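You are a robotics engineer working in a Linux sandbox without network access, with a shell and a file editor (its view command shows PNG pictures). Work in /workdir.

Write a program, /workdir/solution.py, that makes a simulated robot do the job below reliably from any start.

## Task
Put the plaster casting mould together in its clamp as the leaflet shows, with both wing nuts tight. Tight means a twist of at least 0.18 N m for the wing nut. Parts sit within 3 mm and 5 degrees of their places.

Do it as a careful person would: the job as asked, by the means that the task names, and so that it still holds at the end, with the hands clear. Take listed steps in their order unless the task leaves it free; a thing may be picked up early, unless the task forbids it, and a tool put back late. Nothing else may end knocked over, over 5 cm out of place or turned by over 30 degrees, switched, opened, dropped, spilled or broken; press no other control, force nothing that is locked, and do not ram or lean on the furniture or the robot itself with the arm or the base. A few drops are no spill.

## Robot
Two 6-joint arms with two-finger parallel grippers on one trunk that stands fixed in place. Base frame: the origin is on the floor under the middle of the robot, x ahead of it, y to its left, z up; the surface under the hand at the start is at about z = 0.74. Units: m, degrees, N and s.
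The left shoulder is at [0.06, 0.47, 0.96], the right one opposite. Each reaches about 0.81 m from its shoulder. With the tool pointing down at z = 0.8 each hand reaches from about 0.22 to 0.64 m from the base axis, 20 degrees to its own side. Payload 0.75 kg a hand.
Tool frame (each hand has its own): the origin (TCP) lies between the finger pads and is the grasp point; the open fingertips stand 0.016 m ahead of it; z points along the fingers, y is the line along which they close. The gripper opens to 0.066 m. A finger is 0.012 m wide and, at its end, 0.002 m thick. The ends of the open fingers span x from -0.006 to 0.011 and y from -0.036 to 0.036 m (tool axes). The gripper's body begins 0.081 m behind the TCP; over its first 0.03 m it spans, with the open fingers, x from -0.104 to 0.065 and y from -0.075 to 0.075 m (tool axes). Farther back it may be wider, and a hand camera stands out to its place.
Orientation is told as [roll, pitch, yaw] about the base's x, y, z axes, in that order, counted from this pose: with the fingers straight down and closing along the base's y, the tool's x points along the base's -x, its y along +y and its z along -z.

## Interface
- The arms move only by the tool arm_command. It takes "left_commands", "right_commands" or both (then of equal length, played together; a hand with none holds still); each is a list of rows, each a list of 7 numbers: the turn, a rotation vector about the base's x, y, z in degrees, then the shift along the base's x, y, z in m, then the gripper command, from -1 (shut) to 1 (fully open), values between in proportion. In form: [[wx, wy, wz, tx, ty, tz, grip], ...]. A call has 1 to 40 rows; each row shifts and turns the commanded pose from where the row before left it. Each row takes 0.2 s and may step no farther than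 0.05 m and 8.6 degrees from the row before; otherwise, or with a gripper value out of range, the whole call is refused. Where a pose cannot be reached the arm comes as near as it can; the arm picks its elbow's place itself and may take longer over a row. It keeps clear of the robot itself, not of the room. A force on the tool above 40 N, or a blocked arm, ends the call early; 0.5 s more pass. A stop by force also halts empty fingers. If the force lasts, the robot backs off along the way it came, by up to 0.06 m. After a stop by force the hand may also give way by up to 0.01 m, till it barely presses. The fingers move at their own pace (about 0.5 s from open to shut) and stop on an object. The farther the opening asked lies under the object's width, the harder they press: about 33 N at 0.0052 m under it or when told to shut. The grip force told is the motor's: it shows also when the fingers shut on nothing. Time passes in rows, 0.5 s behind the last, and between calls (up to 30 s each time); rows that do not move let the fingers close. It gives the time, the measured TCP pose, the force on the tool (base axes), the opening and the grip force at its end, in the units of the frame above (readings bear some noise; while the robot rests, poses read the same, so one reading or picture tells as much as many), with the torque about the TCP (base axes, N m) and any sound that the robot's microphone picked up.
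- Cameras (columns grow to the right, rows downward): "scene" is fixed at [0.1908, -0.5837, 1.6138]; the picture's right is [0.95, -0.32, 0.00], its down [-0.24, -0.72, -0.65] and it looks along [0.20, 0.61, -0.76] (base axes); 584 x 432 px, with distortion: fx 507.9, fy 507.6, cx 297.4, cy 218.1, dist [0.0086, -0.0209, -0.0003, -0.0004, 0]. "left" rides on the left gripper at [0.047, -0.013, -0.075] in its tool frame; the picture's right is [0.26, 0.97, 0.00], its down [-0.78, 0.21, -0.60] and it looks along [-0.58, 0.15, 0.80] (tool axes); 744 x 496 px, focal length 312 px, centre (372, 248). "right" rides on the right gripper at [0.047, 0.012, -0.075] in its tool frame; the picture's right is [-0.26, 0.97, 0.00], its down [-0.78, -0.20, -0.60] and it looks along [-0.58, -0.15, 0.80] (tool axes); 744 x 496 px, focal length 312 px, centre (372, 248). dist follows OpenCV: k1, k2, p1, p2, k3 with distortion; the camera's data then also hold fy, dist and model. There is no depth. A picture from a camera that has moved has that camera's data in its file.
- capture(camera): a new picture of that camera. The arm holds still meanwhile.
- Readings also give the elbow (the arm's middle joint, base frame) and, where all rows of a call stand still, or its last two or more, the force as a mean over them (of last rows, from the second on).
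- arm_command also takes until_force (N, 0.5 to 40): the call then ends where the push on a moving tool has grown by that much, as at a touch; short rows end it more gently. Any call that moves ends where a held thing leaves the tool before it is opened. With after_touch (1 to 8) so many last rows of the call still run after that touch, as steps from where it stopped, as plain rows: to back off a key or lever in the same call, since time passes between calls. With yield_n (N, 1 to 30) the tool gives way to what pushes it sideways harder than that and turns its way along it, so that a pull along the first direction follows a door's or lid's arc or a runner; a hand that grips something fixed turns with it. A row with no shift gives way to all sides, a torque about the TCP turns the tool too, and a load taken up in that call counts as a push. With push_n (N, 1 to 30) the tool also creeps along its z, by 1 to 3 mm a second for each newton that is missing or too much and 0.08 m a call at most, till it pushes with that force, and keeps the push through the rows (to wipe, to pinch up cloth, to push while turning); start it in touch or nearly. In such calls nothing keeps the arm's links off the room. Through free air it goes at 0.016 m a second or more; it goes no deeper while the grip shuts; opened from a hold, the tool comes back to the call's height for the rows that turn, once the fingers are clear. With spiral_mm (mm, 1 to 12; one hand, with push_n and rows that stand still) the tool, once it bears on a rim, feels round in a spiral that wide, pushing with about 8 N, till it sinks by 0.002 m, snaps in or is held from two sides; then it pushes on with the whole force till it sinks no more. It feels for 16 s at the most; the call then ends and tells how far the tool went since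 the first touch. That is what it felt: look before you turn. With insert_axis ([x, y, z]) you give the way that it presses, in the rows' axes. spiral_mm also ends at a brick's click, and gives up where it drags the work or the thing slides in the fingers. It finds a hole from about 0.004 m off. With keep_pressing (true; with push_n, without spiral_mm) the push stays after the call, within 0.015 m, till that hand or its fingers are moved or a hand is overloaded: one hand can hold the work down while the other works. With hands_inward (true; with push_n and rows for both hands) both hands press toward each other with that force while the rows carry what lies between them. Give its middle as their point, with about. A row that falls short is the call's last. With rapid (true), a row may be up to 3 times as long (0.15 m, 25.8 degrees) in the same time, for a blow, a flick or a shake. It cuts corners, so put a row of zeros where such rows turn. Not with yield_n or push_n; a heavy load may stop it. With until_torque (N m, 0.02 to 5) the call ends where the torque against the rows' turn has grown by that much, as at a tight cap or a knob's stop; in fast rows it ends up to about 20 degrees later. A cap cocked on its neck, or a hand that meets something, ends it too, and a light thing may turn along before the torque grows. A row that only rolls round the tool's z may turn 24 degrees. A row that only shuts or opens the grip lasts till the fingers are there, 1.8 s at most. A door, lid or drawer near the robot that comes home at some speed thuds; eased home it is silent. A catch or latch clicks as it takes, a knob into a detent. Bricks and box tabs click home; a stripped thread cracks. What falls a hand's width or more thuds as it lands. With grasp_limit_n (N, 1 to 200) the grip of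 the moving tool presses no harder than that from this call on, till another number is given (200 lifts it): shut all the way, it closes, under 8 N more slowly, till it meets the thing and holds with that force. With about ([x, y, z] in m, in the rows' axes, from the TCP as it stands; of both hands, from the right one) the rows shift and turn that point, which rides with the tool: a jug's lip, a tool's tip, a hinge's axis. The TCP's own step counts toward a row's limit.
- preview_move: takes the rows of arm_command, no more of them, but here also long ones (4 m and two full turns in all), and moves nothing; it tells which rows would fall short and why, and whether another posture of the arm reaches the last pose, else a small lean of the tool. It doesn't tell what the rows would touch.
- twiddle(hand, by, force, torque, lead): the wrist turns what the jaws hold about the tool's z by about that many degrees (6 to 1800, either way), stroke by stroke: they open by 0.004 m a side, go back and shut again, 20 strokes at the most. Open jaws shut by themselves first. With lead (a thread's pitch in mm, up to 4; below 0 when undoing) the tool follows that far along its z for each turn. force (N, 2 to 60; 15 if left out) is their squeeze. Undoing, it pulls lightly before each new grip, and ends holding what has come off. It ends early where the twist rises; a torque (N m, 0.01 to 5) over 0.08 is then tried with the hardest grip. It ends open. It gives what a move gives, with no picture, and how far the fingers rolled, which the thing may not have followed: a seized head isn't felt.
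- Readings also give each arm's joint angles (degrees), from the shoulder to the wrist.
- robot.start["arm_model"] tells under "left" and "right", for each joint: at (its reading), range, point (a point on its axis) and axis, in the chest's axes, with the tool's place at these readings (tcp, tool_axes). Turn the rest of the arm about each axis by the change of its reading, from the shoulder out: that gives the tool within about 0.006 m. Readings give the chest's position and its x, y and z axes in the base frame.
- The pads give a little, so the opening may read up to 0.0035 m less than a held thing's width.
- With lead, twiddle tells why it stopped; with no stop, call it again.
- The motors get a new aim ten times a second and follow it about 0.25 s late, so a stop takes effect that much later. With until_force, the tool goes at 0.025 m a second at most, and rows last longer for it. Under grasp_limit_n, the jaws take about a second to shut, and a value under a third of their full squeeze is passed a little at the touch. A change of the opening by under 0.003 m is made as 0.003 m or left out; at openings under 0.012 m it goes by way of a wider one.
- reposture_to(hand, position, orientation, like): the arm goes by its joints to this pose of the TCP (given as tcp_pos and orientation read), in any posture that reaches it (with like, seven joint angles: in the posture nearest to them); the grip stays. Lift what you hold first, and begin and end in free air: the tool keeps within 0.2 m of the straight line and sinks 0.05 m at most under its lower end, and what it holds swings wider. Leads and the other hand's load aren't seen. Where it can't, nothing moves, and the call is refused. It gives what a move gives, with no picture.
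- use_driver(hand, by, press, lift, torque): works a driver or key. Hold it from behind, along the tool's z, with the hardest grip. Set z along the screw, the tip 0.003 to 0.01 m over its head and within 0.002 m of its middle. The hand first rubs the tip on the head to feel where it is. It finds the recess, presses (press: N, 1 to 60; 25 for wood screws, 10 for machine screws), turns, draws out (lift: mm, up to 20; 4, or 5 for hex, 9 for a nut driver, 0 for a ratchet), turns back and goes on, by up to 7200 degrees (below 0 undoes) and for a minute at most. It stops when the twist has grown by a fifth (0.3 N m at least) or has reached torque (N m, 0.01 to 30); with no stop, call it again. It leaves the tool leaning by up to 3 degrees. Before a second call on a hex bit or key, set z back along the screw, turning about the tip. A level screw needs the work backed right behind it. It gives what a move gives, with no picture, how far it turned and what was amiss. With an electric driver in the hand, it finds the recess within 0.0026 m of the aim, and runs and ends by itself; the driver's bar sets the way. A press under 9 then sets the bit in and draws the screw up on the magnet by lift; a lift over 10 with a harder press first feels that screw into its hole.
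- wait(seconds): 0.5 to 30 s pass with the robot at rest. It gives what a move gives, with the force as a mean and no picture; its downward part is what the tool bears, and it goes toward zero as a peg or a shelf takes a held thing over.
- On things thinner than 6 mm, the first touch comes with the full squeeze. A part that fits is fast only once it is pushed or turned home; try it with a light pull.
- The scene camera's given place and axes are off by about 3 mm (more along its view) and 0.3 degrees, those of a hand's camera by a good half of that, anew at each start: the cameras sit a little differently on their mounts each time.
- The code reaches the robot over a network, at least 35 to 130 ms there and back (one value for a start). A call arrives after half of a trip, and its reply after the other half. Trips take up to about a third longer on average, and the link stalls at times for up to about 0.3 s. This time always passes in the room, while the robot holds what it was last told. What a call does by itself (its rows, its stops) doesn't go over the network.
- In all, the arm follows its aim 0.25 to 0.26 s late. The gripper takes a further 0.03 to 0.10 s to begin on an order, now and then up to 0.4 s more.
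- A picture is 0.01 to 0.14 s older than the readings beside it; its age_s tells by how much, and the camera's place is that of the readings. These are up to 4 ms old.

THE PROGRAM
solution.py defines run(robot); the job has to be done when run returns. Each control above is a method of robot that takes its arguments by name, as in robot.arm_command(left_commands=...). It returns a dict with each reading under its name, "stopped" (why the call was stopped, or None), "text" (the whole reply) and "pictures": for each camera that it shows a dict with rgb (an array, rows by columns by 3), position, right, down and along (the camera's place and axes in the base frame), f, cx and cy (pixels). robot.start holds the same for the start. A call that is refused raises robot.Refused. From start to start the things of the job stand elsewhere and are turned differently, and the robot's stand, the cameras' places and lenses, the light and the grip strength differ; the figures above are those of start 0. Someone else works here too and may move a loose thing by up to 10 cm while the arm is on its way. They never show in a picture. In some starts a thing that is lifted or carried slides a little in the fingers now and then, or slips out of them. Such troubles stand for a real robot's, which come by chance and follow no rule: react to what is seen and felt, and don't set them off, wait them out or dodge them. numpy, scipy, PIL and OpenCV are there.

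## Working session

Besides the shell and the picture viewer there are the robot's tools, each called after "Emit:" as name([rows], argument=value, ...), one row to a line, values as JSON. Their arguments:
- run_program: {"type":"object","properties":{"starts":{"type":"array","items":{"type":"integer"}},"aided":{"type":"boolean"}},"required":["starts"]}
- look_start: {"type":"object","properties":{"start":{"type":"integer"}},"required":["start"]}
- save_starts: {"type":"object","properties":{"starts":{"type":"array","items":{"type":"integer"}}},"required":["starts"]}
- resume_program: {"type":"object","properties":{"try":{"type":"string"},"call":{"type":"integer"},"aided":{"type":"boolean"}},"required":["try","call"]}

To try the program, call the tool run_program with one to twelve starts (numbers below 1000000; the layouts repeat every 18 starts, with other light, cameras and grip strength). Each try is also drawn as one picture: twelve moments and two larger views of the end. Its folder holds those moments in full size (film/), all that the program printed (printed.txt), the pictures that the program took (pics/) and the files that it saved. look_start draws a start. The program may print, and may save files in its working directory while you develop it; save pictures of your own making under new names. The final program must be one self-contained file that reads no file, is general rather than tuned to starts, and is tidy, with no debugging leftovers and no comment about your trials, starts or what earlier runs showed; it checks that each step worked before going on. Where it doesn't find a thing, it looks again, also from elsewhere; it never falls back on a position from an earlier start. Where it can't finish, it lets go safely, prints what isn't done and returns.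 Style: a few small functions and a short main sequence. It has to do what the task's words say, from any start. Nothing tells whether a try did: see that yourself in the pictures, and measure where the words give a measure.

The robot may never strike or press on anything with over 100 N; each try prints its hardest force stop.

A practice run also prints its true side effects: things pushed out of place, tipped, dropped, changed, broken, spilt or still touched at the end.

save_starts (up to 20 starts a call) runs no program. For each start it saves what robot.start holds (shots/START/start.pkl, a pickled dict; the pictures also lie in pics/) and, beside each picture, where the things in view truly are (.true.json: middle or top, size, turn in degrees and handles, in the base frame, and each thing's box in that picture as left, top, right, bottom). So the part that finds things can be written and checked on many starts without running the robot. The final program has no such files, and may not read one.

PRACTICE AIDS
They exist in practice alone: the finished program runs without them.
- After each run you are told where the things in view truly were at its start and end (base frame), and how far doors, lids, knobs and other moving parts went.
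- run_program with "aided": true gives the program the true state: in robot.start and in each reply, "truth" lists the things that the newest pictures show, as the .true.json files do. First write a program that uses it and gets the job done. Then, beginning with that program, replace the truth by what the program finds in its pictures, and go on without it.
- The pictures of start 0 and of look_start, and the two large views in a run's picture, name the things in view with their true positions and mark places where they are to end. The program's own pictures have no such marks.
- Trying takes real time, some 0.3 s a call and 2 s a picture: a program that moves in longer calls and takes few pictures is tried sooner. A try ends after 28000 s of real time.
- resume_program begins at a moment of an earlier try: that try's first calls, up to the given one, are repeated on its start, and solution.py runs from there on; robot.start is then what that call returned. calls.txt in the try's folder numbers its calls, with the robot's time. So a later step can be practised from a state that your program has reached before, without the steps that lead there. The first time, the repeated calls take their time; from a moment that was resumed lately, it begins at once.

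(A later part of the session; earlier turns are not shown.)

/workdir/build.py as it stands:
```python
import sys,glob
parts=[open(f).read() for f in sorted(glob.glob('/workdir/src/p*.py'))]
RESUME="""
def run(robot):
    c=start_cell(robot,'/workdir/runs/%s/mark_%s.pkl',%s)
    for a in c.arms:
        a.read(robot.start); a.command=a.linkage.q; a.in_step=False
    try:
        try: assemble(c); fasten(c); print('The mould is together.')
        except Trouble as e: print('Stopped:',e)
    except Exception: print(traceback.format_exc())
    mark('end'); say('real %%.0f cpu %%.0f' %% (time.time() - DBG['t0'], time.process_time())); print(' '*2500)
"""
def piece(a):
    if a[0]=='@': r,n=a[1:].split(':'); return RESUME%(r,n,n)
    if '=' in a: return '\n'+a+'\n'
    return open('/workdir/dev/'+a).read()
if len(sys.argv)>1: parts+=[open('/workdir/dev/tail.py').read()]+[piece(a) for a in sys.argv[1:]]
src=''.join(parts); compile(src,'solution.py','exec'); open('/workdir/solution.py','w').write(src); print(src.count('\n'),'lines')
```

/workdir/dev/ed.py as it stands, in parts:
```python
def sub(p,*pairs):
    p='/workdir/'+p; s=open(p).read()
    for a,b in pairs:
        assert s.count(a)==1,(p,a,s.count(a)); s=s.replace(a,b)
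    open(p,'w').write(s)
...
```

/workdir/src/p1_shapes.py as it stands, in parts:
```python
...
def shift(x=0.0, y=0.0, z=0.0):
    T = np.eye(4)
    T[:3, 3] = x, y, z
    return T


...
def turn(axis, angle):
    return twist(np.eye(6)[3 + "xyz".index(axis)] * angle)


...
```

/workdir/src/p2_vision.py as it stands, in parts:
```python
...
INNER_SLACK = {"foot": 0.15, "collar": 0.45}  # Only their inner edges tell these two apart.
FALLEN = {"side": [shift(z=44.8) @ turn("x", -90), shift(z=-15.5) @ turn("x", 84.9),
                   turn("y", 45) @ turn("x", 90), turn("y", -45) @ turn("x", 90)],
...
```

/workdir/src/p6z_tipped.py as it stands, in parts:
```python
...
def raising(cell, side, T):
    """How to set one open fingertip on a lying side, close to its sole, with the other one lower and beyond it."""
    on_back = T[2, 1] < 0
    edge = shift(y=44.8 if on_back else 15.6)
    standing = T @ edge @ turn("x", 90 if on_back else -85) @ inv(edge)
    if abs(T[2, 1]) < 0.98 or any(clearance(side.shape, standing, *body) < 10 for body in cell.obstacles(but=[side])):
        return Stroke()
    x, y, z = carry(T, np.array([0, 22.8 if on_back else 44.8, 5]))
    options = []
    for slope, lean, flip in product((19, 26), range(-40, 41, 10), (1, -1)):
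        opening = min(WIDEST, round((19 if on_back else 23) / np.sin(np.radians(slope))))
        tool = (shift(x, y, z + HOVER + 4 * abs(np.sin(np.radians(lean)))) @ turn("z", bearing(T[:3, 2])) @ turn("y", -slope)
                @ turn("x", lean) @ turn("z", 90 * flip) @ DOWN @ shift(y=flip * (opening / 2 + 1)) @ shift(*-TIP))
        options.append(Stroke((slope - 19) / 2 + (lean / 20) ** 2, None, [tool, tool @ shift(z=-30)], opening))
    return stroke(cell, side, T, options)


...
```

```bash
cd /workdir/dev; cat tail.py full.py drop.py lib.py t22.py ev.py lg.sh show.py ed.py
```

```text
# ======== development only
import pickle, time, os, sys, traceback
np.set_printoptions(linewidth=200, suppress=True, precision=1)
DBG = dict(n=0, calls=0, cell=None, t0=time.time(), truth=None)
def frames_of(c): return c.things + [f for a in c.arms for f in (a.linkage, a.tool, a.fingers, a.camera)] + [c.scene]
def snapshot(c):
    F = frames_of(c); ix = lambda f: None if f is None else F.index(f)
    enc = lambda v: ('frame', ix(v)) if isinstance(v, Frame) else ('step', v.name) if isinstance(v, Step) else v
    keep = lambda o, skip: {k: enc(v) for k, v in vars(o).items() if k not in skip and k != 'failures'}
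    return dict(mean=c.belief.mean.copy(), cov=c.belief.cov.copy(), frames=[keep(f, ('belief', 'shape')) for f in F],
                arms=[keep(a, ('robot', 'reply', 'view')) for a in c.arms])
def restore(c, s):
    F = frames_of(c); dec = lambda v: F[v[1]] if isinstance(v, tuple) and len(v) == 2 and isinstance(v[0], str) and v[0] == 'frame' else next(x for x in STEPS if v[1].startswith(x.name)) if isinstance(v, tuple) and len(v) == 2 and isinstance(v[0], str) and v[0] == 'step' else v
    c.belief.mean, c.belief.cov = s['mean'].copy(), s['cov'].copy()
    for o, d in list(zip(F, s['frames'])) + list(zip(c.arms, s['arms'])): vars(o).update({k: dec(v) for k, v in d.items()})
    for a in c.arms: a.fingers.shape = fingers(round(a.width, 1))
def say(*a): print('[%d %.0fs]' % (DBG['calls'], DBG.get('time', 0)), *a, flush=True)
def mark(name):
    pickle.dump(snapshot(DBG['cell']), open('mark_%d.pkl' % DBG['calls'], 'wb')); say('MARK', name)
class Spy:
    def __init__(s, r): s.r, s.start, s.Refused = r, r.start, getattr(r, 'Refused', Exception)
    def __getattr__(s, name):
        def call(**k):
            DBG['calls'] += 1; out = getattr(s.r, name)(**k)
            if 'time_s' in out: DBG['time'] = out['time_s']
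            if out.get('truth'): DBG['truth'] = out['truth']
            if name == 'capture': DBG['pic'] = out['pictures'][k['camera']]
            else:
                if out.get('stopped'): say('STOPPED', out['stopped'])
                for l in out['text'].split('\n'):
                    if any(w in l.lower() for w in ('sound', 'short', 'heard')): say('TEXT', l[:200])
            return out
        return call
_look = Cell.look
def look_dbg(self, arm=None, seek=()):
    before = snapshot(self); t = time.process_time()
    pre = arm and arm.camera.pose()
    view = _look(self, arm, seek); DBG['n'] += 1
    pickle.dump(dict(pic=DBG['pic'], before=before, after=snapshot(self), hand=arm and arm.hand, seek=list(seek), truth=DBG['truth']), open('look_%03d.pkl' % DBG['n'], 'wb'))
    say('look', DBG['n'], arm.hand if arm else 'scene', ' '.join('%s%s' % (t.kind[:2], '?' if t.lost else '') + ('%.0f' % (t.score * 100) if t.score is not None else '') for t in self.things if t.score is not None or t.lost),
        '' if not arm else 'jump %s' % untwist(inv(pre) @ arm.camera.pose()), '%.1fs' % (time.process_time() - t))
    return view
Cell.look = look_dbg
def start_cell(robot, resume=None, calls=0):
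    robot = Spy(robot); DBG['calls'] = calls
    if resume: robot.start = pickle.load(open('/workdir/shots/0/start.pkl', 'rb'))
    c = DBG['cell'] = Cell(robot)
    if resume:
        restore(c, pickle.load(open(resume, 'rb')))
        for a in c.arms: a.reply = robot.r.start
    return c
def trace(owner, name, show):
    f = owner[name] if isinstance(owner, dict) else getattr(owner, name)
    def g(*a, **k):
        c0 = DBG['calls']; t = time.process_time(); out = f(*a, **k)
        try: msg = show(out, DBG['calls'] - c0, time.process_time() - t, *a, **k)
        except Exception as e: msg = 'trace error %r' % e
        if msg: say(msg)
        return out
    if isinstance(owner, dict): owner[name] = g
    else: setattr(owner, name, g)
def gdesc(g): return 't%d s%d l%d w%d' % (g.tilt, g.slant, g.lean, g.width)
G_ = globals()
trace(G_, 'plan', lambda m, n, t, *a: 'NO PLAN' if not m else 'PLAN %s at %s %s %s cost %.1f %s margin %d %.1fs' % (m.thing.kind, m.thing.middle(), m.arm.hand, gdesc(m.grasp), m.cost, 'seat' if m.targets[0].step else 'SPOT', a[0].margin, t))
trace(G_, 'pick', lambda ok, n, t, c, m: 'PICK %s %s %s w %.1f' % (m.thing.kind, m.arm.hand, gdesc(m.grasp), m.arm.width) + (' in hand %s score %.2f' % (untwist(m.thing.local() @ m.grasp.pose), m.thing.score or -1)))
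trace(Arm, 'settle', lambda o, n, t, a, goal, pts, tol: '  settle %d calls miss %s max %.1f q %s' % (n, (a.miss(goal, pts) / LEVEL).mean(0), norm(a.miss(goal, pts), axis=1).max(), a.linkage.q.round()))
def held(ok, n, t, c, a, watched=False, poses=()):
    th = a.load; T = DBG.get('target'); tr = [np.array(x['centre']) * 1000 - [0, 0, 740] - th.middle() for x in DBG['truth'] or [] if th.kind in x['name']]
    return '  held w %.1f sc %s %s' % (a.width, th.score, untwist(th.local() @ DOWN)) + (' off %s rot %s' % (offsets(th, T.pose()).mean(0), untwist(th.pose() @ inv(T.pose()))[3:]) if T else '') + (' err %s' % -min(tr, key=norm) if tr else '')
trace(G_, 'check_hold', held)
def truth_of(*names): return [(round(x['centre'][2] * 1000 - 740), x['yaw'], x['tilt']) for x in DBG['truth'] or [] if any(n in x['name'] for n in names)]
trace(Spanner, '__init__', lambda o, n, t, s, c, nut: 'SPANNER %s %s tilt %d gap %.2f' % (nut.seat.name, s.arm.hand, s.tilt, s.gap()))
trace(Spanner, 'release', lambda o, n, t, s, met: 'REL met %.0f gap %.2f yaw %.0f %s' % (met, s.gap(), bearing(s.nut.local()[:, 0]) % 180, truth_of('nut', 'bar')))
trace(Spanner, 'roll_to', lambda o, n, t, s, *a, **k: s.arm.width < 40 and 'roll %.0f T %.2f w %.1f lag %s' % (s.roll(), s.torque(), s.arm.width, (s.arm.command - s.arm.linkage.q).round(1)))
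def truth_near(th):
    m=th.middle(); L=[x for x in DBG['truth'] or [] if th.kind in x['name']]
    if not L: return None
    x=min(L,key=lambda x:norm(np.array(x['centre'][:2])*1000-m[:2]))
    return (np.array(x['centre'])*1000-[0,0,740]).round().tolist(), x['yaw'], x['tilt']
def lie(c,th):
    P=th.pose(); m=th.middle(); S=SHOULDER[c.nearest_arm(m).hand]
    return '%s%s at %s %s r %.0f dir %.0f'%(th.kind,' LOST'*bool(th.lost),m.round(),'up' if not tipped(P) else 'back' if P[2,1]<0 else 'ridge',norm((m-S)[:2]),(bearing(-P[:3,2] if tipped(P) else P[:3,1])-bearing(m-S))%360)
_rescue=rescue
def rescue(c,th):
    say('RESCUE',lie(c,th)); ok=_rescue(c,th); say('RESCUED',ok,'' if th.anchor is None else lie(c,th)); mark('rescued'); return ok
trace(G_,'roll_up',lambda o,n,t,c,th,b:'ROLL %s cost %.1f opening %d tool z %s'%(b.arm.hand,b.cost,b.opening,(b.path[0][:3,2]*100).round()))
trace(G_,'shove',lambda o,n,t,c,th,b:'SHOVE %s cost %.1f %s -> %s tilt %.0f'%(b.arm.hand,b.cost,carry(b.path[0],TIP).round(),carry(b.path[-1],TIP).round(),np.degrees(np.arccos(min(1,-b.path[0][2,2])))))
trace(G_,'shoving',lambda o,n,t,c,th,now:'shoving now %.1f %.0fs'%(now,t))
_place = place
def place(cell, arm, target):
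    DBG['target'] = target; th = arm.load; say('PLACE', th.kind, target.step.name if target.step else 'spot', untwist(target.local), 'cost %.1f' % target.cost); _place(cell, arm, target)
    if arm.load: say('RETARGET'); return
    say('PLACED', th.kind, 'off', untwist(inv(target.pose()) @ th.pose()), 'score %.2f' % (th.score or -1), 'UNSEATED' * bool(target.step and not th.seat)); mark('placed'); DBG['target'] = None
_run = run
trace(Cell, '__init__', lambda o, n, t, c, r: DBG.update(cell=c))
trace(Cell, 'survey', lambda o, n, t, c: mark('surveyed'))
trace(Spanner, 'run_down', lambda o, n, t, s: mark('down'))
def run(robot):
    try: _run(Spy(robot))
    except Exception: print(traceback.format_exc())
    mark('end'); say('real %.0f cpu %.0f' % (time.time() - DBG['t0'], time.process_time()))
_run2 = run
def run(robot):
    _run2(robot); print(' ' * 2500)
# dev harness: lets go of a carried part at a random moment
DROP=dict(rs=None,armed=None,left=dict(side=3),p=0.7,upto='collar')
_travel=Cell.travel
def travel_drop(self,arm,goal,margin=22):
    if DROP['rs'] is None: DROP['rs']=np.random.default_rng(int(abs(self.clamp.pose()[0,3] if self.clamp.anchor is not None else self.arms[0].linkage.q[0])*1000))
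    k=arm.load and arm.load.kind
    if k and DROP['left'].get(k,0)>0 and DROP['rs'].random()<DROP['p']: DROP['left'][k]-=1; DROP['armed']=DROP['rs'].uniform(*DROP.get('span',(0,.7))); DROP['goal']=goal; DROP['from']=arm.tool.pose()
    try: return _travel(self,arm,goal,margin)
    finally: DROP['armed']=None
Cell.travel=travel_drop
_send=Arm.send
def send_drop(self,rows,**o):
    if DROP['armed'] is not None and self.load and rows:
        p=self.tool.pose()[:3,3]+1000*np.cumsum(np.array(rows)[:,3:6],0); g=DROP['goal'][:3,3]; whole=norm((DROP['from'][:3,3]-g)[:2])
        hit=np.flatnonzero(norm((p-g)[:,:2],axis=1)<=(1-DROP['armed'])*whole+4)
        if len(hit):
            k=hit[0]; DROP['armed']=None; say('DROP',self.load.kind,'tool at',p[k].round()); w=min(1,(self.width+14)/33-1)
            rows=rows[:k]+[r[:6]+[w] for r in rows[k:k+2]]+[[0]*6+[w]]*1+[[0]*6+[-1]]*2
            self.command=self.linkage.q+20
    return _send(self,rows,**o)
Arm.send=send_drop
_undone=undone
def assemble_part(cell):
    global undone
    last=[s.name for s in STEPS].index(DROP['upto']) if DROP['upto'] else 99
    _co=carry_out
    def co(c,m):
        if any(m.targets[0].step is s for s in STEPS[last:]): raise Trouble('HARNESS DONE')
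        _co(c,m)
    G_['carry_out']=co
    _assemble(cell); raise Trouble('HARNESS DONE')
_assemble=assemble; assemble=assemble_part
import sys,os,glob,pickle,json,time
os.environ.setdefault('OMP_NUM_THREADS','1'); os.environ.setdefault('OPENBLAS_NUM_THREADS','1')
for f in sorted(glob.glob('/workdir/src/p*.py')): exec(compile(open(f).read(),f,'exec'))
np.set_printoptions(linewidth=200,suppress=True,precision=2)
sys.path.insert(0,'/workdir')
from mont import mont
def draw(view,z=1,things=None):
    im=cv2.resize(np.ascontiguousarray(view.rgb[:,:,::-1]).astype(np.uint8),None,fx=z,fy=z,interpolation=cv2.INTER_CUBIC)
    for t in things or view.known():
        o=Outline(view,t,2000); off,sure=o.match(1.5)
        for p,a,b in zip(o.pixels,off,sure): cv2.circle(im,tuple(((p+.5)*z-.5).round().astype(int)),1 if z>1 else 0,(255,0,0) if abs(a)<1.5 and b>.15 else (0,0,255),-1)
    return im
def truths(s):
    out={}
    for f in sorted(glob.glob(f'/workdir/shots/{s}/pics/*.true.json')):
        for x in json.load(open(f))['things']: out[(x['name'],tuple(x['centre']))]=x
    return [(x['name'].split()[-1],x['centre'][0]*1000,x['centre'][1]*1000,x['yaw']) for x in out.values()]
exec(compile(open('/workdir/dev/tail.py').read(),'tail.py','exec'))
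if not os.environ.get("LOUD"): say=lambda *a:0
def rundir(r):
    r=str(r).split('.'); return glob.glob('/workdir/runs/%03d_start%s'%(int(r[0]),r[1] if len(r)>1 else '*'))[0]
class Replay:
    Refused=KeyError
    def __init__(s): s.start=pickle.load(open('/workdir/shots/0/start.pkl','rb')); s.pic=None
    def capture(s,camera): return {'pictures':{camera:s.pic}}
def load(r,n,when='after'):
    d=pickle.load(open(rundir(r)+'/look_%03d.pkl'%n,'rb')); R=Replay(); R.pic=d['pic']; c=Cell(R); restore(c,d[when])
    arm={a.hand:a for a in c.arms}.get(d['hand'])
    v=View(d['pic'],arm.camera if arm else c.scene,c.things+([a.fingers for a in c.arms] if arm else []))
    return c,arm,v,d
# replay a search on a saved look: t22.py RUN.START kind n,n,..
from lib import *
r,kind=sys.argv[1:3]; ims=[]
for n in map(int,sys.argv[3].split(',')):
    c,arm,v,d=load(r,n); tr=[(np.array(x['centre'])*1000-[0,0,740],x['tilt']) for x in d['truth'] or [] if kind in x['name']]
    L=[t for t in c.things if t.kind==kind and not t.seat and (t.lost or tipped(t.pose()) or len(sys.argv)>4)]
    for t in L: t.lost=t.fell=True
    t0=time.time(); search(v,L); e=v.camera.pose()[:3,3]
    print(n,'%.0fs'%(time.time()-t0),[(t.middle().round().tolist(),round(t.score or 0,2),'tilt %.0f'%np.degrees(np.arccos(min(1,t.pose()[2,2]))),[((t.middle()-p).round().tolist(),a) for p,a in sorted(tr,key=lambda p:norm(p[0]-t.middle()))[:1]]) for t in L if not t.lost],'leads',[(round(l.score,2),l.place.round().tolist()) for l in v.leads[:2]],'unfound',[(p.round().tolist(),a,int(norm(p-e))) for p,a in tr if all(t.lost or norm(t.middle()-p)>15 for t in c.things if t.kind==kind)],flush=True)
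    ims.append(draw(v))
cv2.imwrite('/tmp/a.png',mont(ims,2) if 0 else np.vstack([np.hstack([cv2.resize(i,(744,496)) for i in (ims+ims[:1])[k:k+2]]) for k in range(0,min(6,len(ims)),2)]))
import sys,glob,re
# compact events per run: ev.py RUN[.START]
r=sys.argv[1].split('.')
for d in sorted(glob.glob('/workdir/runs/%03d_start%s'%(int(r[0]),r[1] if len(r)>1 else '*'))):
    try: L=open(d+'/printed.txt').read().split('\n')
    except OSError: continue
    out=[]; hs=[]; rel=0; last=''
    for l in L:
        m=re.match(r'\[(\d+) (\d+)s\] +(.*)',l)
        if not m:
            if l.strip() and not l.strip().startswith(('~','^')): out.append('\n  !! '+l.strip()[:150]+'\n ')
            continue
        t=re.sub(r'\s+',' ',m[3]).replace('[ ','[').replace(' ]',']')
        if t.startswith('look'): last=t.split()[1]
        elif t.startswith('PICK'): p=t.split(); hs=[]; out.append('| %s#%s %s %s %s'%(m[1],last,p[1],p[2][0],'/'.join(x for x in p[3:7] if x not in('s0','l0'))))
        elif t.startswith('held'):
            o=re.search(r'off \[(.*?)\]',t)
            if o: hs.append('%.0f'%float(o[1].split()[2]))
        elif t.startswith('PLACED'): out.append('(%s)%s'%(','.join(hs[2:]),' UNSEATED'*('UNSEATED' in t))); hs=[]
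        elif t.startswith('PLACE'): out.append('*' if 'spot' in t else ''); hs=[]
        elif t.startswith('STOPPED') and 'left the tool' not in t: out.append('[%s STOP %s]'%(m[1],re.sub(r'STOPPED stopped in row \d+ |; the comm.*|the |\(.*?\)','',t)[:60]))
        elif t.startswith('TEXT'): out.append('[%s %s]'%(m[1],t[5:70]))
        elif t.startswith('SPANNER'): p=t.split(); out.append('| %s %s-nut %s t%s g%s:'%(m[1],p[1][0],p[4][0],p[6],p[8]))
        elif t.startswith('REL'): out.append(t.split()[4][:-1])
        elif t.split()[0] in ('DROP','RESCUE','RESCUED','ROLL','SHOVE','NO'): out.append('\n     %s#%s %s'%(m[1],last,t))
        elif t.startswith('MARK surv'): out.append('survey %s'%m[1])
        elif t.startswith('real'): out.append(t)
    print('==',d.split('/')[-1],' '.join(x for x in out if x))
#!/bin/bash
# lg.sh RUN.START from to [exclude regex]
d=$(printf '/workdir/runs/%03d_start%s' ${1%.*} ${1#*.})
awk -F'[][ ]' -v a=$2 -v b=$3 '/^\[/{n=$2} n>=a && n<=b' $d/printed.txt | sed 's/sc \(0...\)[0-9]*/sc \1/; s/  */ /g; s/jump.*//; s/\[ /[/g; s/ le[0-9][0-9]*//; s/^\[\([0-9]*\) [0-9]*s\]/\1/' | cut -c1-170 | grep -vE "${4:-MARK}"
from lib import *
# show.py run n,n,n [cols] [zoom x0 y0 x1 y1] [raw]
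a=sys.argv[1:]; raw='raw' in a; a=[x for x in a if x!='raw']; ims=[]
for n in a[1].split(','):
    r,n=n.split(':') if ':' in n else (a[0],n)
    c,arm,v,d=load(r,int(n)); z=int(a[3]) if len(a)>3 else 1
    im=cv2.resize(np.ascontiguousarray(v.rgb[:,:,::-1]).astype(np.uint8),None,fx=z,fy=z,interpolation=cv2.INTER_CUBIC) if raw else draw(v,z)
    im=cv2.copyMakeBorder(im,0,496*z-im.shape[0],0,744*z-im.shape[1],0)
    if len(a)>4: x0,y0,x1,y1=[int(k)*z for k in a[4:8]]; im=im[y0:y1,x0:x1].copy()
    cv2.putText(im,'%s:%s'%(r,n),(5,im.shape[0]-8),0,0.7,(255,0,255),2); ims.append(im)
mont(ims,int(a[2]) if len(a)>2 else 2)
def sub(p,*pairs):
    p='/workdir/'+p; s=open(p).read()
    for a,b in pairs:
        assert s.count(a)==1,(p,a,s.count(a)); s=s.replace(a,b)
    open(p,'w').write(s)
def cut(p,a,b,new):
    p='/workdir/'+p; s=open(p).read(); i=s.index(a); j=s.index(b,i) if b else len(s); open(p,'w').write(s[:i]+new+s[j:])
```

```bash
cd /workdir/dev; time python t22.py 52.81 side 31,32,33,34,35 2>&1 | tail -20
```

```text
31 39s [] leads [(np.float64(0.63), [439.0, -442.0, 15.0]), (np.float64(0.63), [439.0, -441.0, 15.0])] unfound [([440.0, -441.0, 15.0], 90, 302), ([386.0, -463.0, 26.0], 111, 289), ([609.0, -159.0, 15.0], 90, 406)]
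32 30s [] leads [(np.float64(0.66), [440.0, -442.0, 15.0]), (np.float64(0.6), [393.0, -465.0, 21.0])] unfound [([440.0, -441.0, 15.0], 90, 285), ([386.0, -463.0, 26.0], 111, 255), ([609.0, -159.0, 15.0], 90, 490)]
33 37s [] leads [(np.float64(0.56), [431.0, -443.0, 21.0]), (np.float64(0.56), [431.0, -443.0, 21.0])] unfound [([440.0, -441.0, 15.0], 90, 298), ([386.0, -463.0, 26.0], 111, 267), ([609.0, -159.0, 15.0], 90, 486)]
34 33s [] leads [(np.float64(0.58), [432.0, -445.0, 21.0]), (np.float64(0.46), [432.0, -443.0, 21.0])] unfound [([440.0, -441.0, 15.0], 90, 259), ([386.0, -463.0, 26.0], 111, 232), ([609.0, -159.0, 15.0], 90, 456)]
35 33s [] leads [(np.float64(0.53), [431.0, -446.0, 21.0]), (np.float64(0.53), [431.0, -446.0, 21.0])] unfound [([440.0, -441.0, 15.0], 90, 287), ([386.0, -463.0, 26.0], 111, 252), ([609.0, -159.0, 15.0], 90, 496)]
real	2m52.684s
user	2m52.181s
sys	0m0.161s
```

View /tmp/a.png

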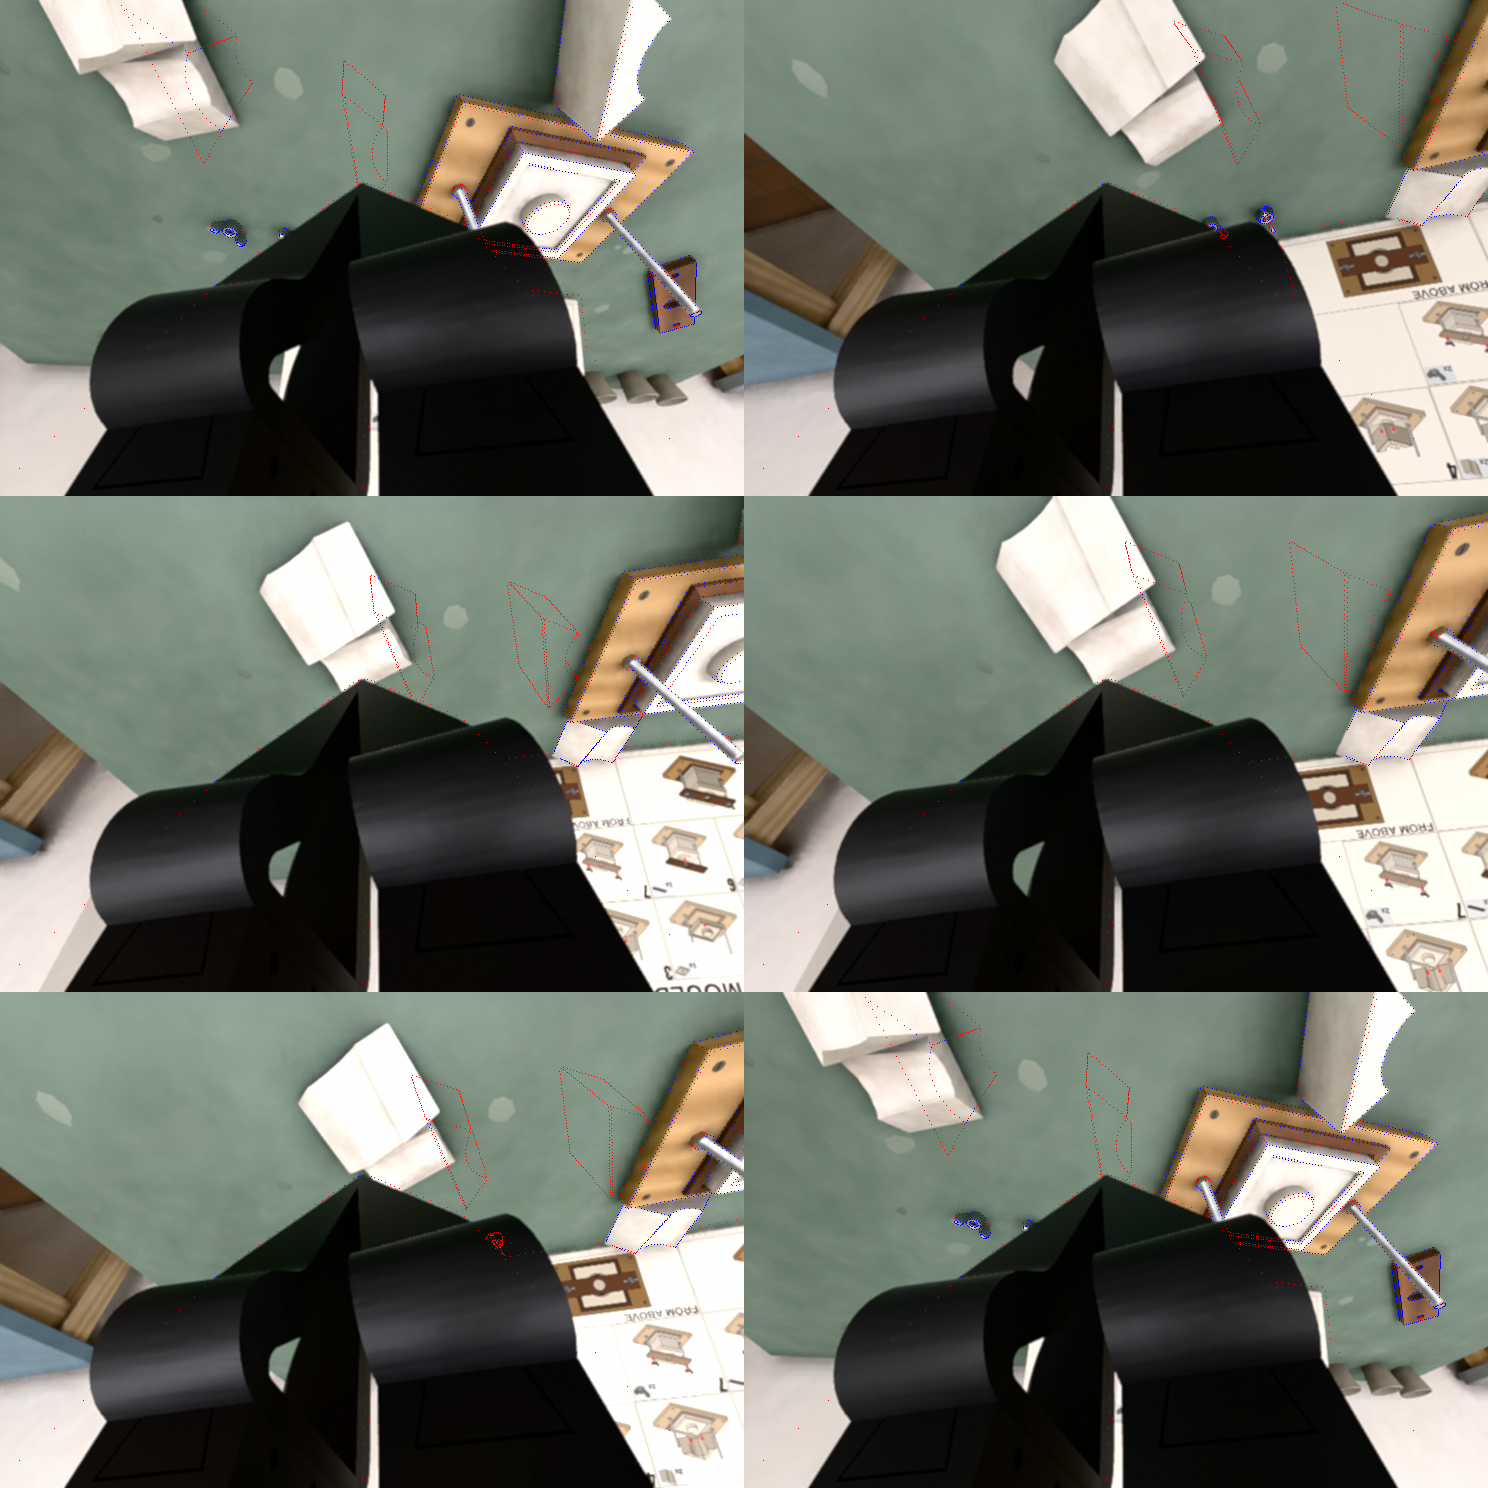

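```bash
cd /workdir/dev; python ev.py 55 | cut -c1-260; ls ../runs/055_start72/look_* | head -40 | tr '\n' ' '; python ev.py 44.62 | cut -c1-1500; grep -n "look" ../runs/044_start62/printed.txt | tail -30 | cut -c1-120
```

```text
== 055_start72 
     194# RESCUE side at [571. -157. 11.] ridge r 599 dir 109 
     207#2 SHOVE right cost 0.6 [506. -144. 1.] -> [587. -212. 1.] tilt 11 
     211#4 RESCUED True side at [613. -164. 12.] ridge r 632 dir 352 
     211#4 RESCUE side at [836. 262. 6.] ridge r 803 dir 328 
     211#4 RESCUED False side at [836. 262. 6.] ridge r 803 dir 328 
     211#4 RESCUE side at [613. -164. 12.] ridge r 632 dir 352 
     221#6 SHOVE right cost 0.7 [602. -98. 7.] -> [644. -234. 7.] tilt 22 
     225#8 RESCUED True side at [608. -290. 12.] ridge r 577 dir 316 
     225#8 RESCUE side at [608. -290. 12.] ridge r 577 dir 316 
     236#10 SHOVE right cost 0.8 [569. -236. 7.] -> [684. -283. 7.] tilt 22 
     240#12 RESCUED True side at [628. -323. 14.] ridge r 587 dir 247 
     240#12 RESCUE side at [628. -323. 14.] ridge r 587 dir 247 
     251#14 ROLL right cost 0.1 opening 66 tool z [5. 32. -95.] 
     255#16 RESCUED True side at [627. -325. 14.] ridge r 585 dir 247 
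     255#16 RESCUE side at [627. -325. 14.] ridge r 585 dir 247 
     265#18 ROLL right cost 0.1 opening 66 tool z [5. 32. -95.] 
     267#19 RESCUED True side at [623. -369. 35.] up r 572 dir 251 | 277#22 side r t0/w16 * () | 298#28 side l t-35/w16 (1) 
     316#36 RESCUE side at [282. -102. 15.] back r 430 dir 360 
     328#38 ROLL left cost 0.2 opening 58 tool z [-17. -28. -95.] 
     332#40 RESCUED True side at [305. -62. 35.] up r 476 dir 178 | 344#43 side l t-15/w16 (4,1) 
     393#64 RESCUE side at [858. 247. 7.] ridge r 828 dir 317 
     393#64 RESCUED False side at [858. 247. 7.] ridge r 828 dir 317 
  !! Stopped: the side is out of reach
  real 1049 cpu 305
../runs/055_start72/look_001.pkl ../runs/055_start72/look_002.pkl ../runs/055_start72/look_003.pkl ../runs/055_start72/look_004.pkl ../runs/055_start72/look_005.pkl ../runs/055_start72/look_006.pkl ../runs/055_start72/look_007.pkl ../runs/055_start72/look_008.pkl ../runs/055_start72/look_009.pkl ../runs/055_start72/look_010.pkl ../runs/055_start72/look_011.pkl ../runs/055_start72/look_012.pkl ../runs/055_start72/look_013.pkl ../runs/055_start72/look_014.pkl ../runs/055_start72/look_015.pkl ../runs/055_start72/look_016.pkl ../runs/055_start72/look_017.pkl ../runs/055_start72/look_018.pkl ../runs/055_start72/look_019.pkl ../runs/055_start72/look_020.pkl ../runs/055_start72/look_021.pkl ../runs/055_start72/look_022.pkl ../runs/055_start72/look_023.pkl ../runs/055_start72/look_024.pkl ../runs/055_start72/look_025.pkl ../runs/055_start72/look_026.pkl ../runs/055_start72/look_027.pkl ../runs/055_start72/look_028.pkl ../runs/055_start72/look_029.pkl ../runs/055_start72/look_030.pkl ../runs/055_start72/look_031.pkl ../runs/055_start72/look_032.pkl ../runs/055_start72/look_033.pkl ../runs/055_start72/look_034.pkl ../runs/055_start72/look_035.pkl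 ../runs/055_start72/look_036.pkl ../runs/055_start72/look_037.pkl ../runs/055_start72/look_038.pkl ../runs/055_start72/look_039.pkl ../runs/055_start72/look_040.pkl == 044_start62 survey 22 | 31#12 foot r t-15/w42 (4,0) | 64#25 side r t30/l5/w16 (0) | 104#40 side r t35/w16 (7,0) | 137#53 side r t15/w16 (2,0) | 170#66 side r t25/l15/w16 * () | 192#72 side r t-15/w16 (0) | 219#83 collar l t35/w24 (4,5,10,10,10,0) | 272#104 bar l t-15/w50 * () | 294#110 bar r t30/w50 
  !! Trying again, since the bar has slipped out of the hand.
  
  !! Stopped: the bar was not found. Not done: bar, left wing nut, right wing nut, tightening.
  real 1373 cpu 271
261:[352 792s] look 135 left le69 ba? jump [ 0.1 -0.2 -0.3 -0.  -0.   0. ] 1.1s
262:[354 796s] look 136 left le69 ba? jump [ 0.3 -0.7 -0.7 -0.2 -0.  -0.1] 0.9s
263:[356 800s] look 137 left le69 ba? jump [ 0.7 -0.6 -0.4 -0.1 -0.   0. ] 1.1s
264:[358 806s] look 138 scene cl81 le69 fo84 co70 ba? si58 nu72 nu?44  1.6s
265:[360 810s] look 139 right le69 co31 ba? nu94 nu? jump [ 0.2  0.5  0.8 -0.1  0.   0.1] 0.7s
266:[362 814s] look 140 right cl61 le69 fo60 co63 ba? nu? jump [ 0.8  0.5  1.1  0.  -0.2  0.1] 0.9s
267:[364 819s] look 141 right cl71 le69 fo86 co44 ba? nu98 nu91 jump [-1.   0.7 -0.6 -0.1 -0.   0.1] 0.9s
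268:[366 823s] look 142 right le69 ba? jump [0.1 0.1 0.5 0.  0.  0.1] 0.1s
269:[369 830s] look 143 left cl82 le69 fo97 co49 ba? si53 si88 nu71 jump [ 0.8  1.1 -0.6  0.   0.  -0. ] 0.9s
270:[371 834s] look 144 left cl70 le69 fo56 co27 ba? jump [-0.4 -1.5  0.9 -0.   0.1 -0.2] 0.6s
271:[373 840s] look 145 left le69 ba? jump [ 0.7 -0.  -0.3  0.1  0.   0.1] 0.5s
272:[375 843s] look 146 left le69 ba? jump [ 0.5 -0.2 -0.  -0.1 -0.   0. ] 0.6s
273:[377 847s] look 147 left le69 ba? jump [ 0.5 -0.2 -0.8  0.  -0.  -0.1] 0.8s
274:[379 850s] look 148 left le69 ba? jump [ 0.5 -0.6 -0.5 -0.  -0.  -0. ] 0.9s
275:[381 854s] look 149 left le69 ba? jump [ 0.   0.2  0.  -0.1  0.   0. ] 0.8s
276:[383 858s] look 150 left le69 ba? jump [ 0.5 -1.1 -0.6 -0.  -0.1 -0. ] 0.8s
277:[385 860s] look 151 left le69 ba? jump [ 0.8 -0.5 -0.4 -0.1  0.  -0.2] 1.0s
278:[387 864s] look 152 left le69 ba? jump [ 0.6 -0.3  0.2 -0.1 -0.   0. ] 0.8s
279:[389 866s] look 153 left le69 ba? jump [ 0.4 -0.3 -0.3 -0.1 -0.  -0. ] 0.7s
280:[391 869s] look 154 left le69 ba? jump [ 1.  -0.8 -0.4 -0.2 -0.  -0.2] 1.4s
281:[394 879s] look 155 right cl78 le69 fo66 co100 ba? jump [-0.5  0.4  0.6  0.1  0.  -0. ] 0.6s
282:[396 883s] look 156 right cl73 le69 fo49 ba? jump [-1.   1.3 -0.6 -0.1 -0.1 -0.3] 0.7s
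283:[398 888s] look 157 right le69 co9 ba? nu96 jump [-1.   0.6  0.9 -0.1 -0.   0.1] 0.8s
284:[400 892s] look 158 right le69 ba? nu91 jump [-0.7  0.9  0.5 -0.1 -0.1 -0. ] 0.2s
285:[403 902s] look 159 left cl94 le69 fo96 co43 ba? si83 jump [ 0.4  0.2  0.3 -0.  -0.1  0.1] 0.5s
286:[405 905s] look 160 left cl96 le69 ba? jump [ 0.1 -1.7 -0.3 -0.1 -0.1 -0.1] 0.2s
287:[407 909s] look 161 left le69 ba? jump [ 1.5 -0.6 -0.3 -0.2 -0.1 -0.1] 0.7s
288:[409 913s] look 162 left le69 ba? jump [ 0.4 -0.6 -0.5 -0.1 -0.1 -0. ] 0.5s
289:[411 917s] look 163 left le69 ba? jump [ 1.3 -0.8 -0.4 -0.1 -0.  -0.1] 0.8s
290:[413 921s] look 164 left le69 ba? jump [ 0.3 -0.8 -0.4 -0.1 -0.1 -0.1] 0.9s
```

```bash
cd /workdir/dev; (python t22.py 55.72 side 1,5,7,9,13,15 > /tmp/o1 2>&1; cp /tmp/a.png /tmp/a1.png) & (sleep 1; python t22.py 44.62 bar 113,114,115,116,139,141,155 >/tmp/o2 2>&1; cp /tmp/a.png /tmp/a2.png); wait; cut -c1-420 /tmp/o1 /tmp/o2 | sed 's/np.float64//g'
```

```text
1 20s [] leads [((0.52), [576.0, -150.0, 21.0]), ((0.51), [565.0, -157.0, 18.0])] unfound [([573.0, -158.0, 11.0], 95, 169), ([284.0, -103.0, 15.0], 90, 226), ([635.0, -201.0, 20.0], 91, 220)]
5 42s [] leads [((0.45), [610.0, -163.0, 18.0]), ((0.42), [592.0, -167.0, 21.0])] unfound [([615.0, -165.0, 11.0], 95, 152), ([284.0, -103.0, 15.0], 90, 253), ([683.0, -198.0, 21.0], 90, 207)]
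7 31s [] leads [((0.94), [605.0, -283.0, 18.0]), ((0.94), [605.0, -283.0, 18.0])] unfound [([610.0, -291.0, 11.0], 95, 2166), ([284.0, -103.0, 15.0], 90, 1931), ([682.0, -200.0, 21.0], 91, 2135)]
9 19s [] leads [((0.47), [600.0, -284.0, 18.0]), ((0.47), [600.0, -284.0, 18.0])] unfound [([610.0, -291.0, 11.0], 95, 176), ([284.0, -103.0, 15.0], 90, 265), ([682.0, -200.0, 21.0], 91, 231)]
13 25s [] leads [((0.61), [618.0, -326.0, 18.0]), ((0.59), [618.0, -326.0, 18.0])] unfound [([632.0, -324.0, 11.0], 95, 183), ([284.0, -103.0, 15.0], 90, 441), ([683.0, -201.0, 21.0], 91, 275)]
15 29s [] leads [((0.87), [636.0, -342.0, 15.0]), ((0.86), [636.0, -341.0, 15.0])] unfound [([631.0, -327.0, 11.0], 95, 2198), ([284.0, -103.0, 15.0], 90, 1932), ([683.0, -201.0, 21.0], 91, 2136)]
113 5s [([498.0, -53.0, 123.0], (0.79), 'tilt 3', [([1.0, 1.0, -1.0], 0)])] leads [] unfound []
114 0s [] leads [] unfound [([497.0, -54.0, 124.0], 0, 325)]
115 6s [] leads [(0, [453.0, 207.0, 6.0]), (0, [455.0, 187.0, 6.0])] unfound [([497.0, -54.0, 124.0], 0, 223)]
116 6s [] leads [((0.45), [424.0, -125.0, 126.0]), (0, [500.0, -50.0, 122.0])] unfound [([497.0, -54.0, 124.0], 0, 462)]
139 0s [] leads [] unfound [([497.0, -54.0, 124.0], 0, 322)]
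141 6s [] leads [((0.34), [414.0, -125.0, 126.0]), (0, [500.0, -50.0, 123.0])] unfound [([497.0, -54.0, 124.0], 0, 463)]
155 4s [([499.0, -52.0, 122.0], (0.91), 'tilt 1', [([2.0, 2.0, -2.0], 0)])] leads [] unfound []
```

View /tmp/a1.png

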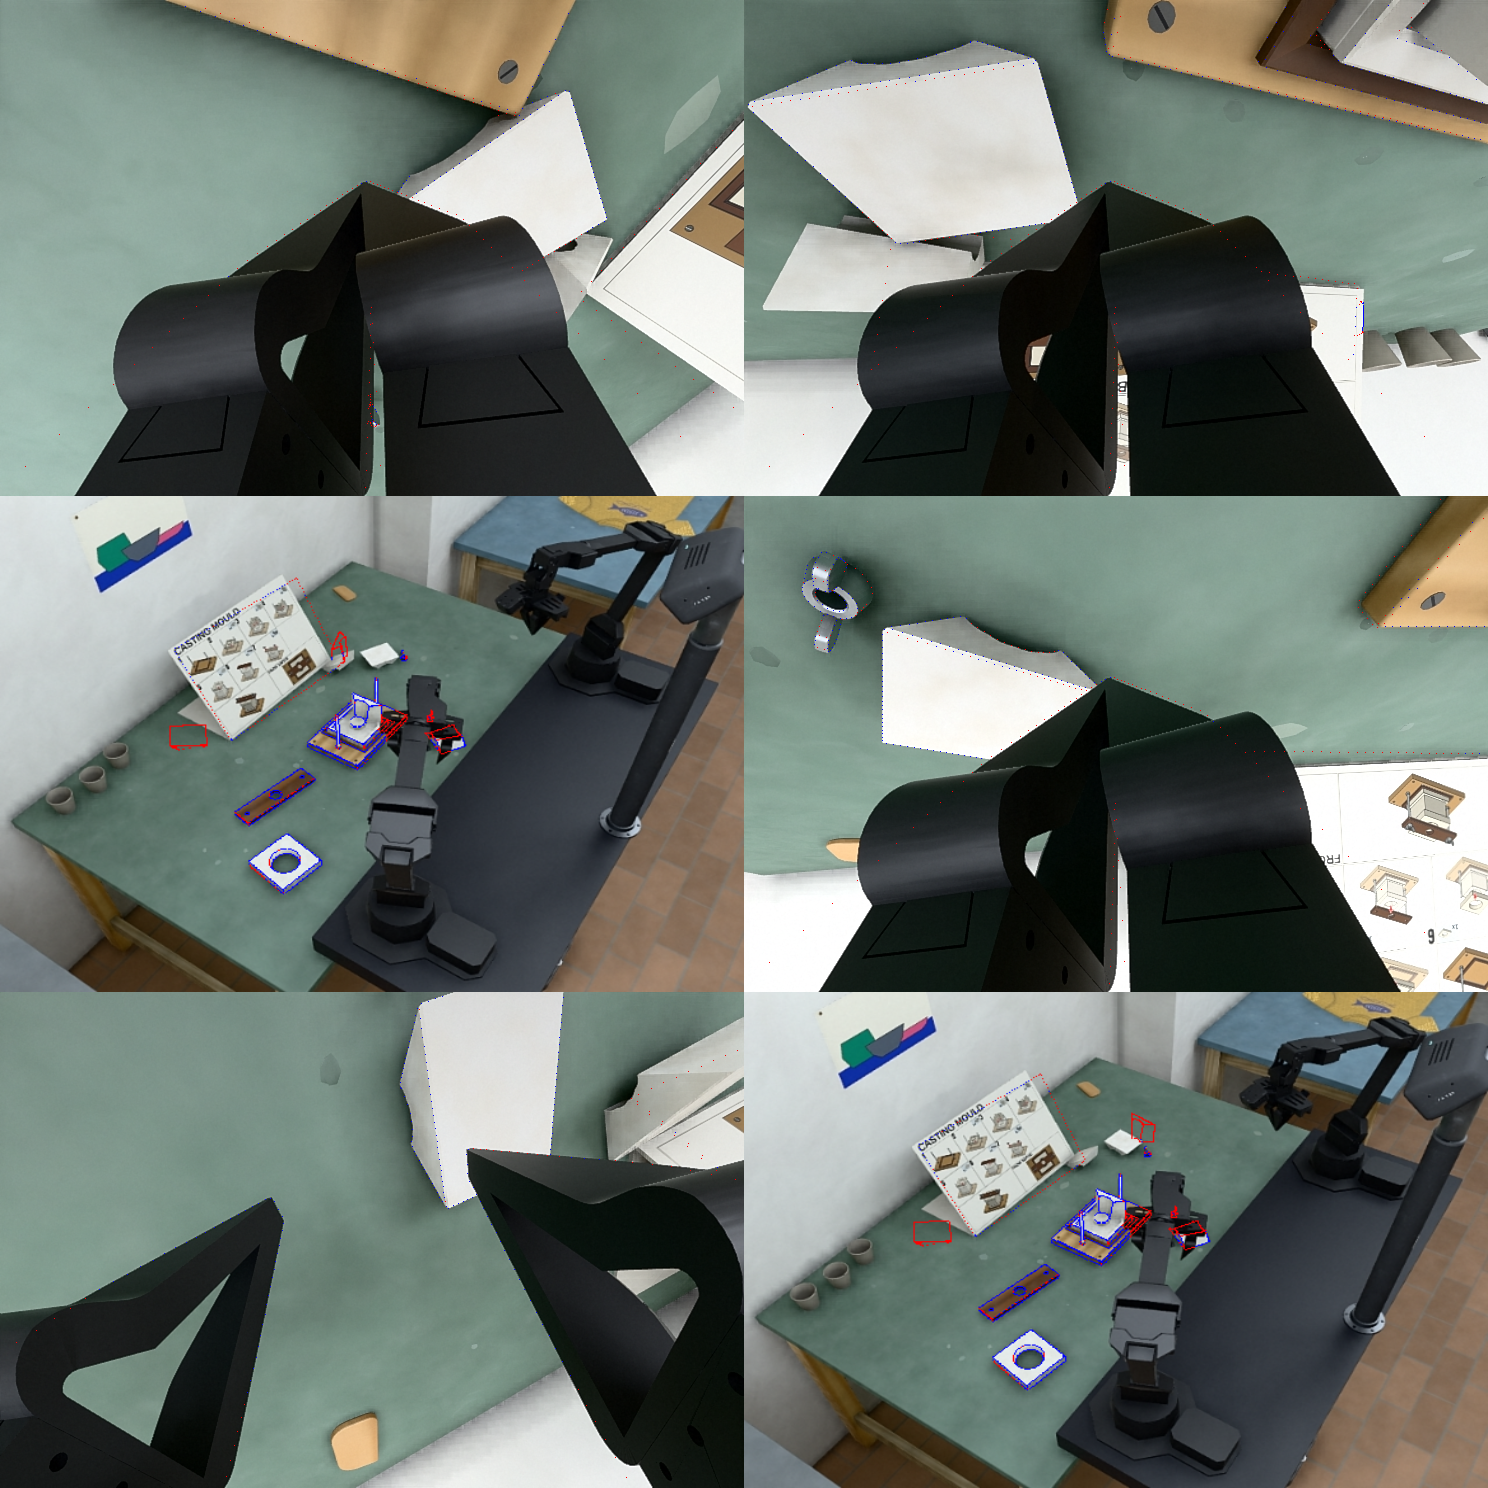

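```bash
cd /workdir/dev; (python t22.py 55.72 side 4,8,12,16 > /tmp/o1 2>&1; cp /tmp/a.png /tmp/a1.png) & (sleep 1; python t22.py 55.72 side 56,58,60,62,64 >/tmp/o2 2>&1; cp /tmp/a.png /tmp/a2.png); wait; cut -c1-520 /tmp/o1 /tmp/o2 | sed 's/np.float64//g'; ./lg.sh 55.72 365 400 | cut -c1-100
```

```text
4 38s [] leads [((0.63), [609.0, -164.0, 18.0]), ((0.63), [612.0, -165.0, 18.0])] unfound [([615.0, -165.0, 11.0], 95, 254), ([284.0, -103.0, 15.0], 90, 330), ([683.0, -198.0, 21.0], 90, 280)]
8 20s [([600.0, -291.0, 36.0], (0.8), 'tilt 113', [([-10.0, 0.0, 25.0], 95)])] leads [((0.74), [604.0, -289.0, 18.0]), ((0.74), [604.0, -289.0, 18.0])] unfound [([610.0, -291.0, 11.0], 95, 264), ([284.0, -103.0, 15.0], 90, 368), ([682.0, -200.0, 21.0], 91, 313)]
12 22s [([637.0, -324.0, 15.0], (0.78), 'tilt 90', [([5.0, -0.0, 4.0], 95)])] leads [((0.51), [790.0, -741.0, 15.0]), ((0.47), [813.0, -741.0, 15.0])] unfound [([284.0, -103.0, 15.0], 90, 395), ([683.0, -201.0, 21.0], 91, 309)]
16 24s [([628.0, -326.0, 18.0], (1.0), 'tilt 85', [([-3.0, 1.0, 7.0], 95)])] leads [((0.52), [763.0, -710.0, 35.0]), ((0.48), [780.0, -740.0, 15.0])] unfound [([284.0, -103.0, 15.0], 90, 399), ([683.0, -201.0, 21.0], 91, 314)]
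56 27s [] leads [(0, [678.0, -252.0, 35.0]), (0, [658.0, -143.0, 35.0])] unfound [([683.0, -201.0, 21.0], 91, 819)]
58 0s [] leads [] unfound [([683.0, -201.0, 21.0], 91, 535)]
60 2s [] leads [((0.38), [814.0, -710.0, 21.0]), ((0.36), [806.0, -710.0, 21.0])] unfound [([683.0, -201.0, 21.0], 91, 453)]
62 2s [] leads [] unfound [([683.0, -201.0, 21.0], 91, 844)]
64 32s [] leads [((0.71), [455.0, -36.0, 114.0]), ((0.18), [475.0, -0.0, 116.0])] unfound [([683.0, -201.0, 21.0], 91, 489)]
365 look 53 right cl91 fo98 co100 ba95 si? si82 si99 si89 
365 PLACED side off [-0.1 -0.9 0. 0. 0. -0.1] score 0.89 
368 look 54 scene cl82 fo80 co85 ba96 si?0 si97 si91 si88 nu61 nu?5 22.8s
370 look 55 left si?0 nu? 
372 look 56 left cl80 fo93 co98 ba100 si? si97 nu? 
374 look 57 left si? nu? 
377 look 58 right si? nu? 
380 look 59 left si?0 nu? 
383 look 60 right si? nu? 
386 look 61 left cl95 fo100 co97 si? nu? 
388 look 62 left si? nu? 
390 look 63 left si? nu? 
393 look 64 right cl84 fo96 si81 si77 si100 si99 nu96 nu?58 
393 RESCUE side at [858. 247. 7.] ridge r 828 dir 317
393 shoving now inf 2s
393 RESCUED False side at [858. 247. 7.] ridge r 828 dir 317
Stopped: the side is out of reach
393 real 1049 cpu 305
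 
```

```bash
cd /workdir/dev; python - <<'E'
from ed import *
sub('src/p2_vision.py',('shift(z=-15.5) @ turn("x", 84.9)','shift(z=-15.5) @ turn("x", 95.1)'))
sub('src/p6z_tipped.py',('90 if on_back else -85)','90 if on_back else -95)'))
E
(python t22.py 55.72 side 4,8,12,16 > /tmp/o1 2>&1; cp /tmp/a.png /tmp/a1.png) & (sleep 1; python t22.py 55.72 side 1,5,9,13,36 >/tmp/o2 2>&1; cp /tmp/a.png /tmp/a2.png); wait; cut -c1-520 /tmp/o1 /tmp/o2 | sed 's/np.float64//g'
```

```text
4 34s [([613.0, -163.0, 11.0], (0.93), 'tilt 95', [([-2.0, 2.0, 0.0], 95)])] leads [((0.16), [702.0, -203.0, 46.0]), (0, [658.0, -183.0, 53.0])] unfound [([284.0, -103.0, 15.0], 90, 330), ([683.0, -198.0, 21.0], 90, 279)]
8 14s [([607.0, -290.0, 11.0], (1.0), 'tilt 95', [([-3.0, 1.0, 0.0], 95)])] leads [((0.36), [816.0, -717.0, 11.0]), ((0.33), [812.0, -717.0, 11.0])] unfound [([284.0, -103.0, 15.0], 90, 368), ([682.0, -200.0, 21.0], 91, 312)]
12 24s [([628.0, -323.0, 11.0], (1.0), 'tilt 95', [([-4.0, 1.0, 0.0], 95)])] leads [((0.51), [790.0, -741.0, 15.0]), ((0.47), [813.0, -741.0, 15.0])] unfound [([284.0, -103.0, 15.0], 90, 394), ([683.0, -201.0, 21.0], 91, 308)]
16 26s [([628.0, -325.0, 11.0], (1.0), 'tilt 95', [([-3.0, 2.0, 0.0], 95)])] leads [((0.52), [763.0, -710.0, 35.0]), ((0.48), [780.0, -740.0, 15.0])] unfound [([284.0, -103.0, 15.0], 90, 397), ([683.0, -201.0, 21.0], 91, 311)]
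1 14s [([571.0, -157.0, 11.0], (0.78), 'tilt 95', [([-2.0, 1.0, 0.0], 95)])] leads [(0, [642.0, -174.0, 47.0]), (0, [574.0, -169.0, 38.0])] unfound [([284.0, -103.0, 15.0], 90, 226), ([635.0, -201.0, 20.0], 91, 221)]
5 42s [] leads [((0.73), [613.0, -164.0, 11.0]), ((0.44), [619.0, -162.0, 11.0])] unfound [([615.0, -165.0, 11.0], 95, 152), ([284.0, -103.0, 15.0], 90, 253), ([683.0, -198.0, 21.0], 90, 207)]
9 13s [([608.0, -289.0, 11.0], (0.97), 'tilt 95', [([-2.0, 2.0, 0.0], 95)])] leads [(0, [558.0, -272.0, 21.0]), (0, [558.0, -272.0, 21.0])] unfound [([284.0, -103.0, 15.0], 90, 265), ([682.0, -200.0, 21.0], 91, 231)]
13 23s [([629.0, -323.0, 11.0], (1.0), 'tilt 95', [([-3.0, 1.0, 0.0], 95)])] leads [((0.04), [670.0, -219.0, 35.0]), ((0.03), [670.0, -219.0, 35.0])] unfound [([284.0, -103.0, 15.0], 90, 440), ([683.0, -201.0, 21.0], 91, 274)]
36 31s [] leads [((0.06), [652.0, -179.0, 35.0]), ((0.05), [644.0, -205.0, 35.0])] unfound [([284.0, -103.0, 15.0], 90, 195), ([683.0, -201.0, 21.0], 91, 461)]
```

```bash
cd /workdir; cp -r src old/src_056; python build.py full.py
```

```text
1907 lines
```

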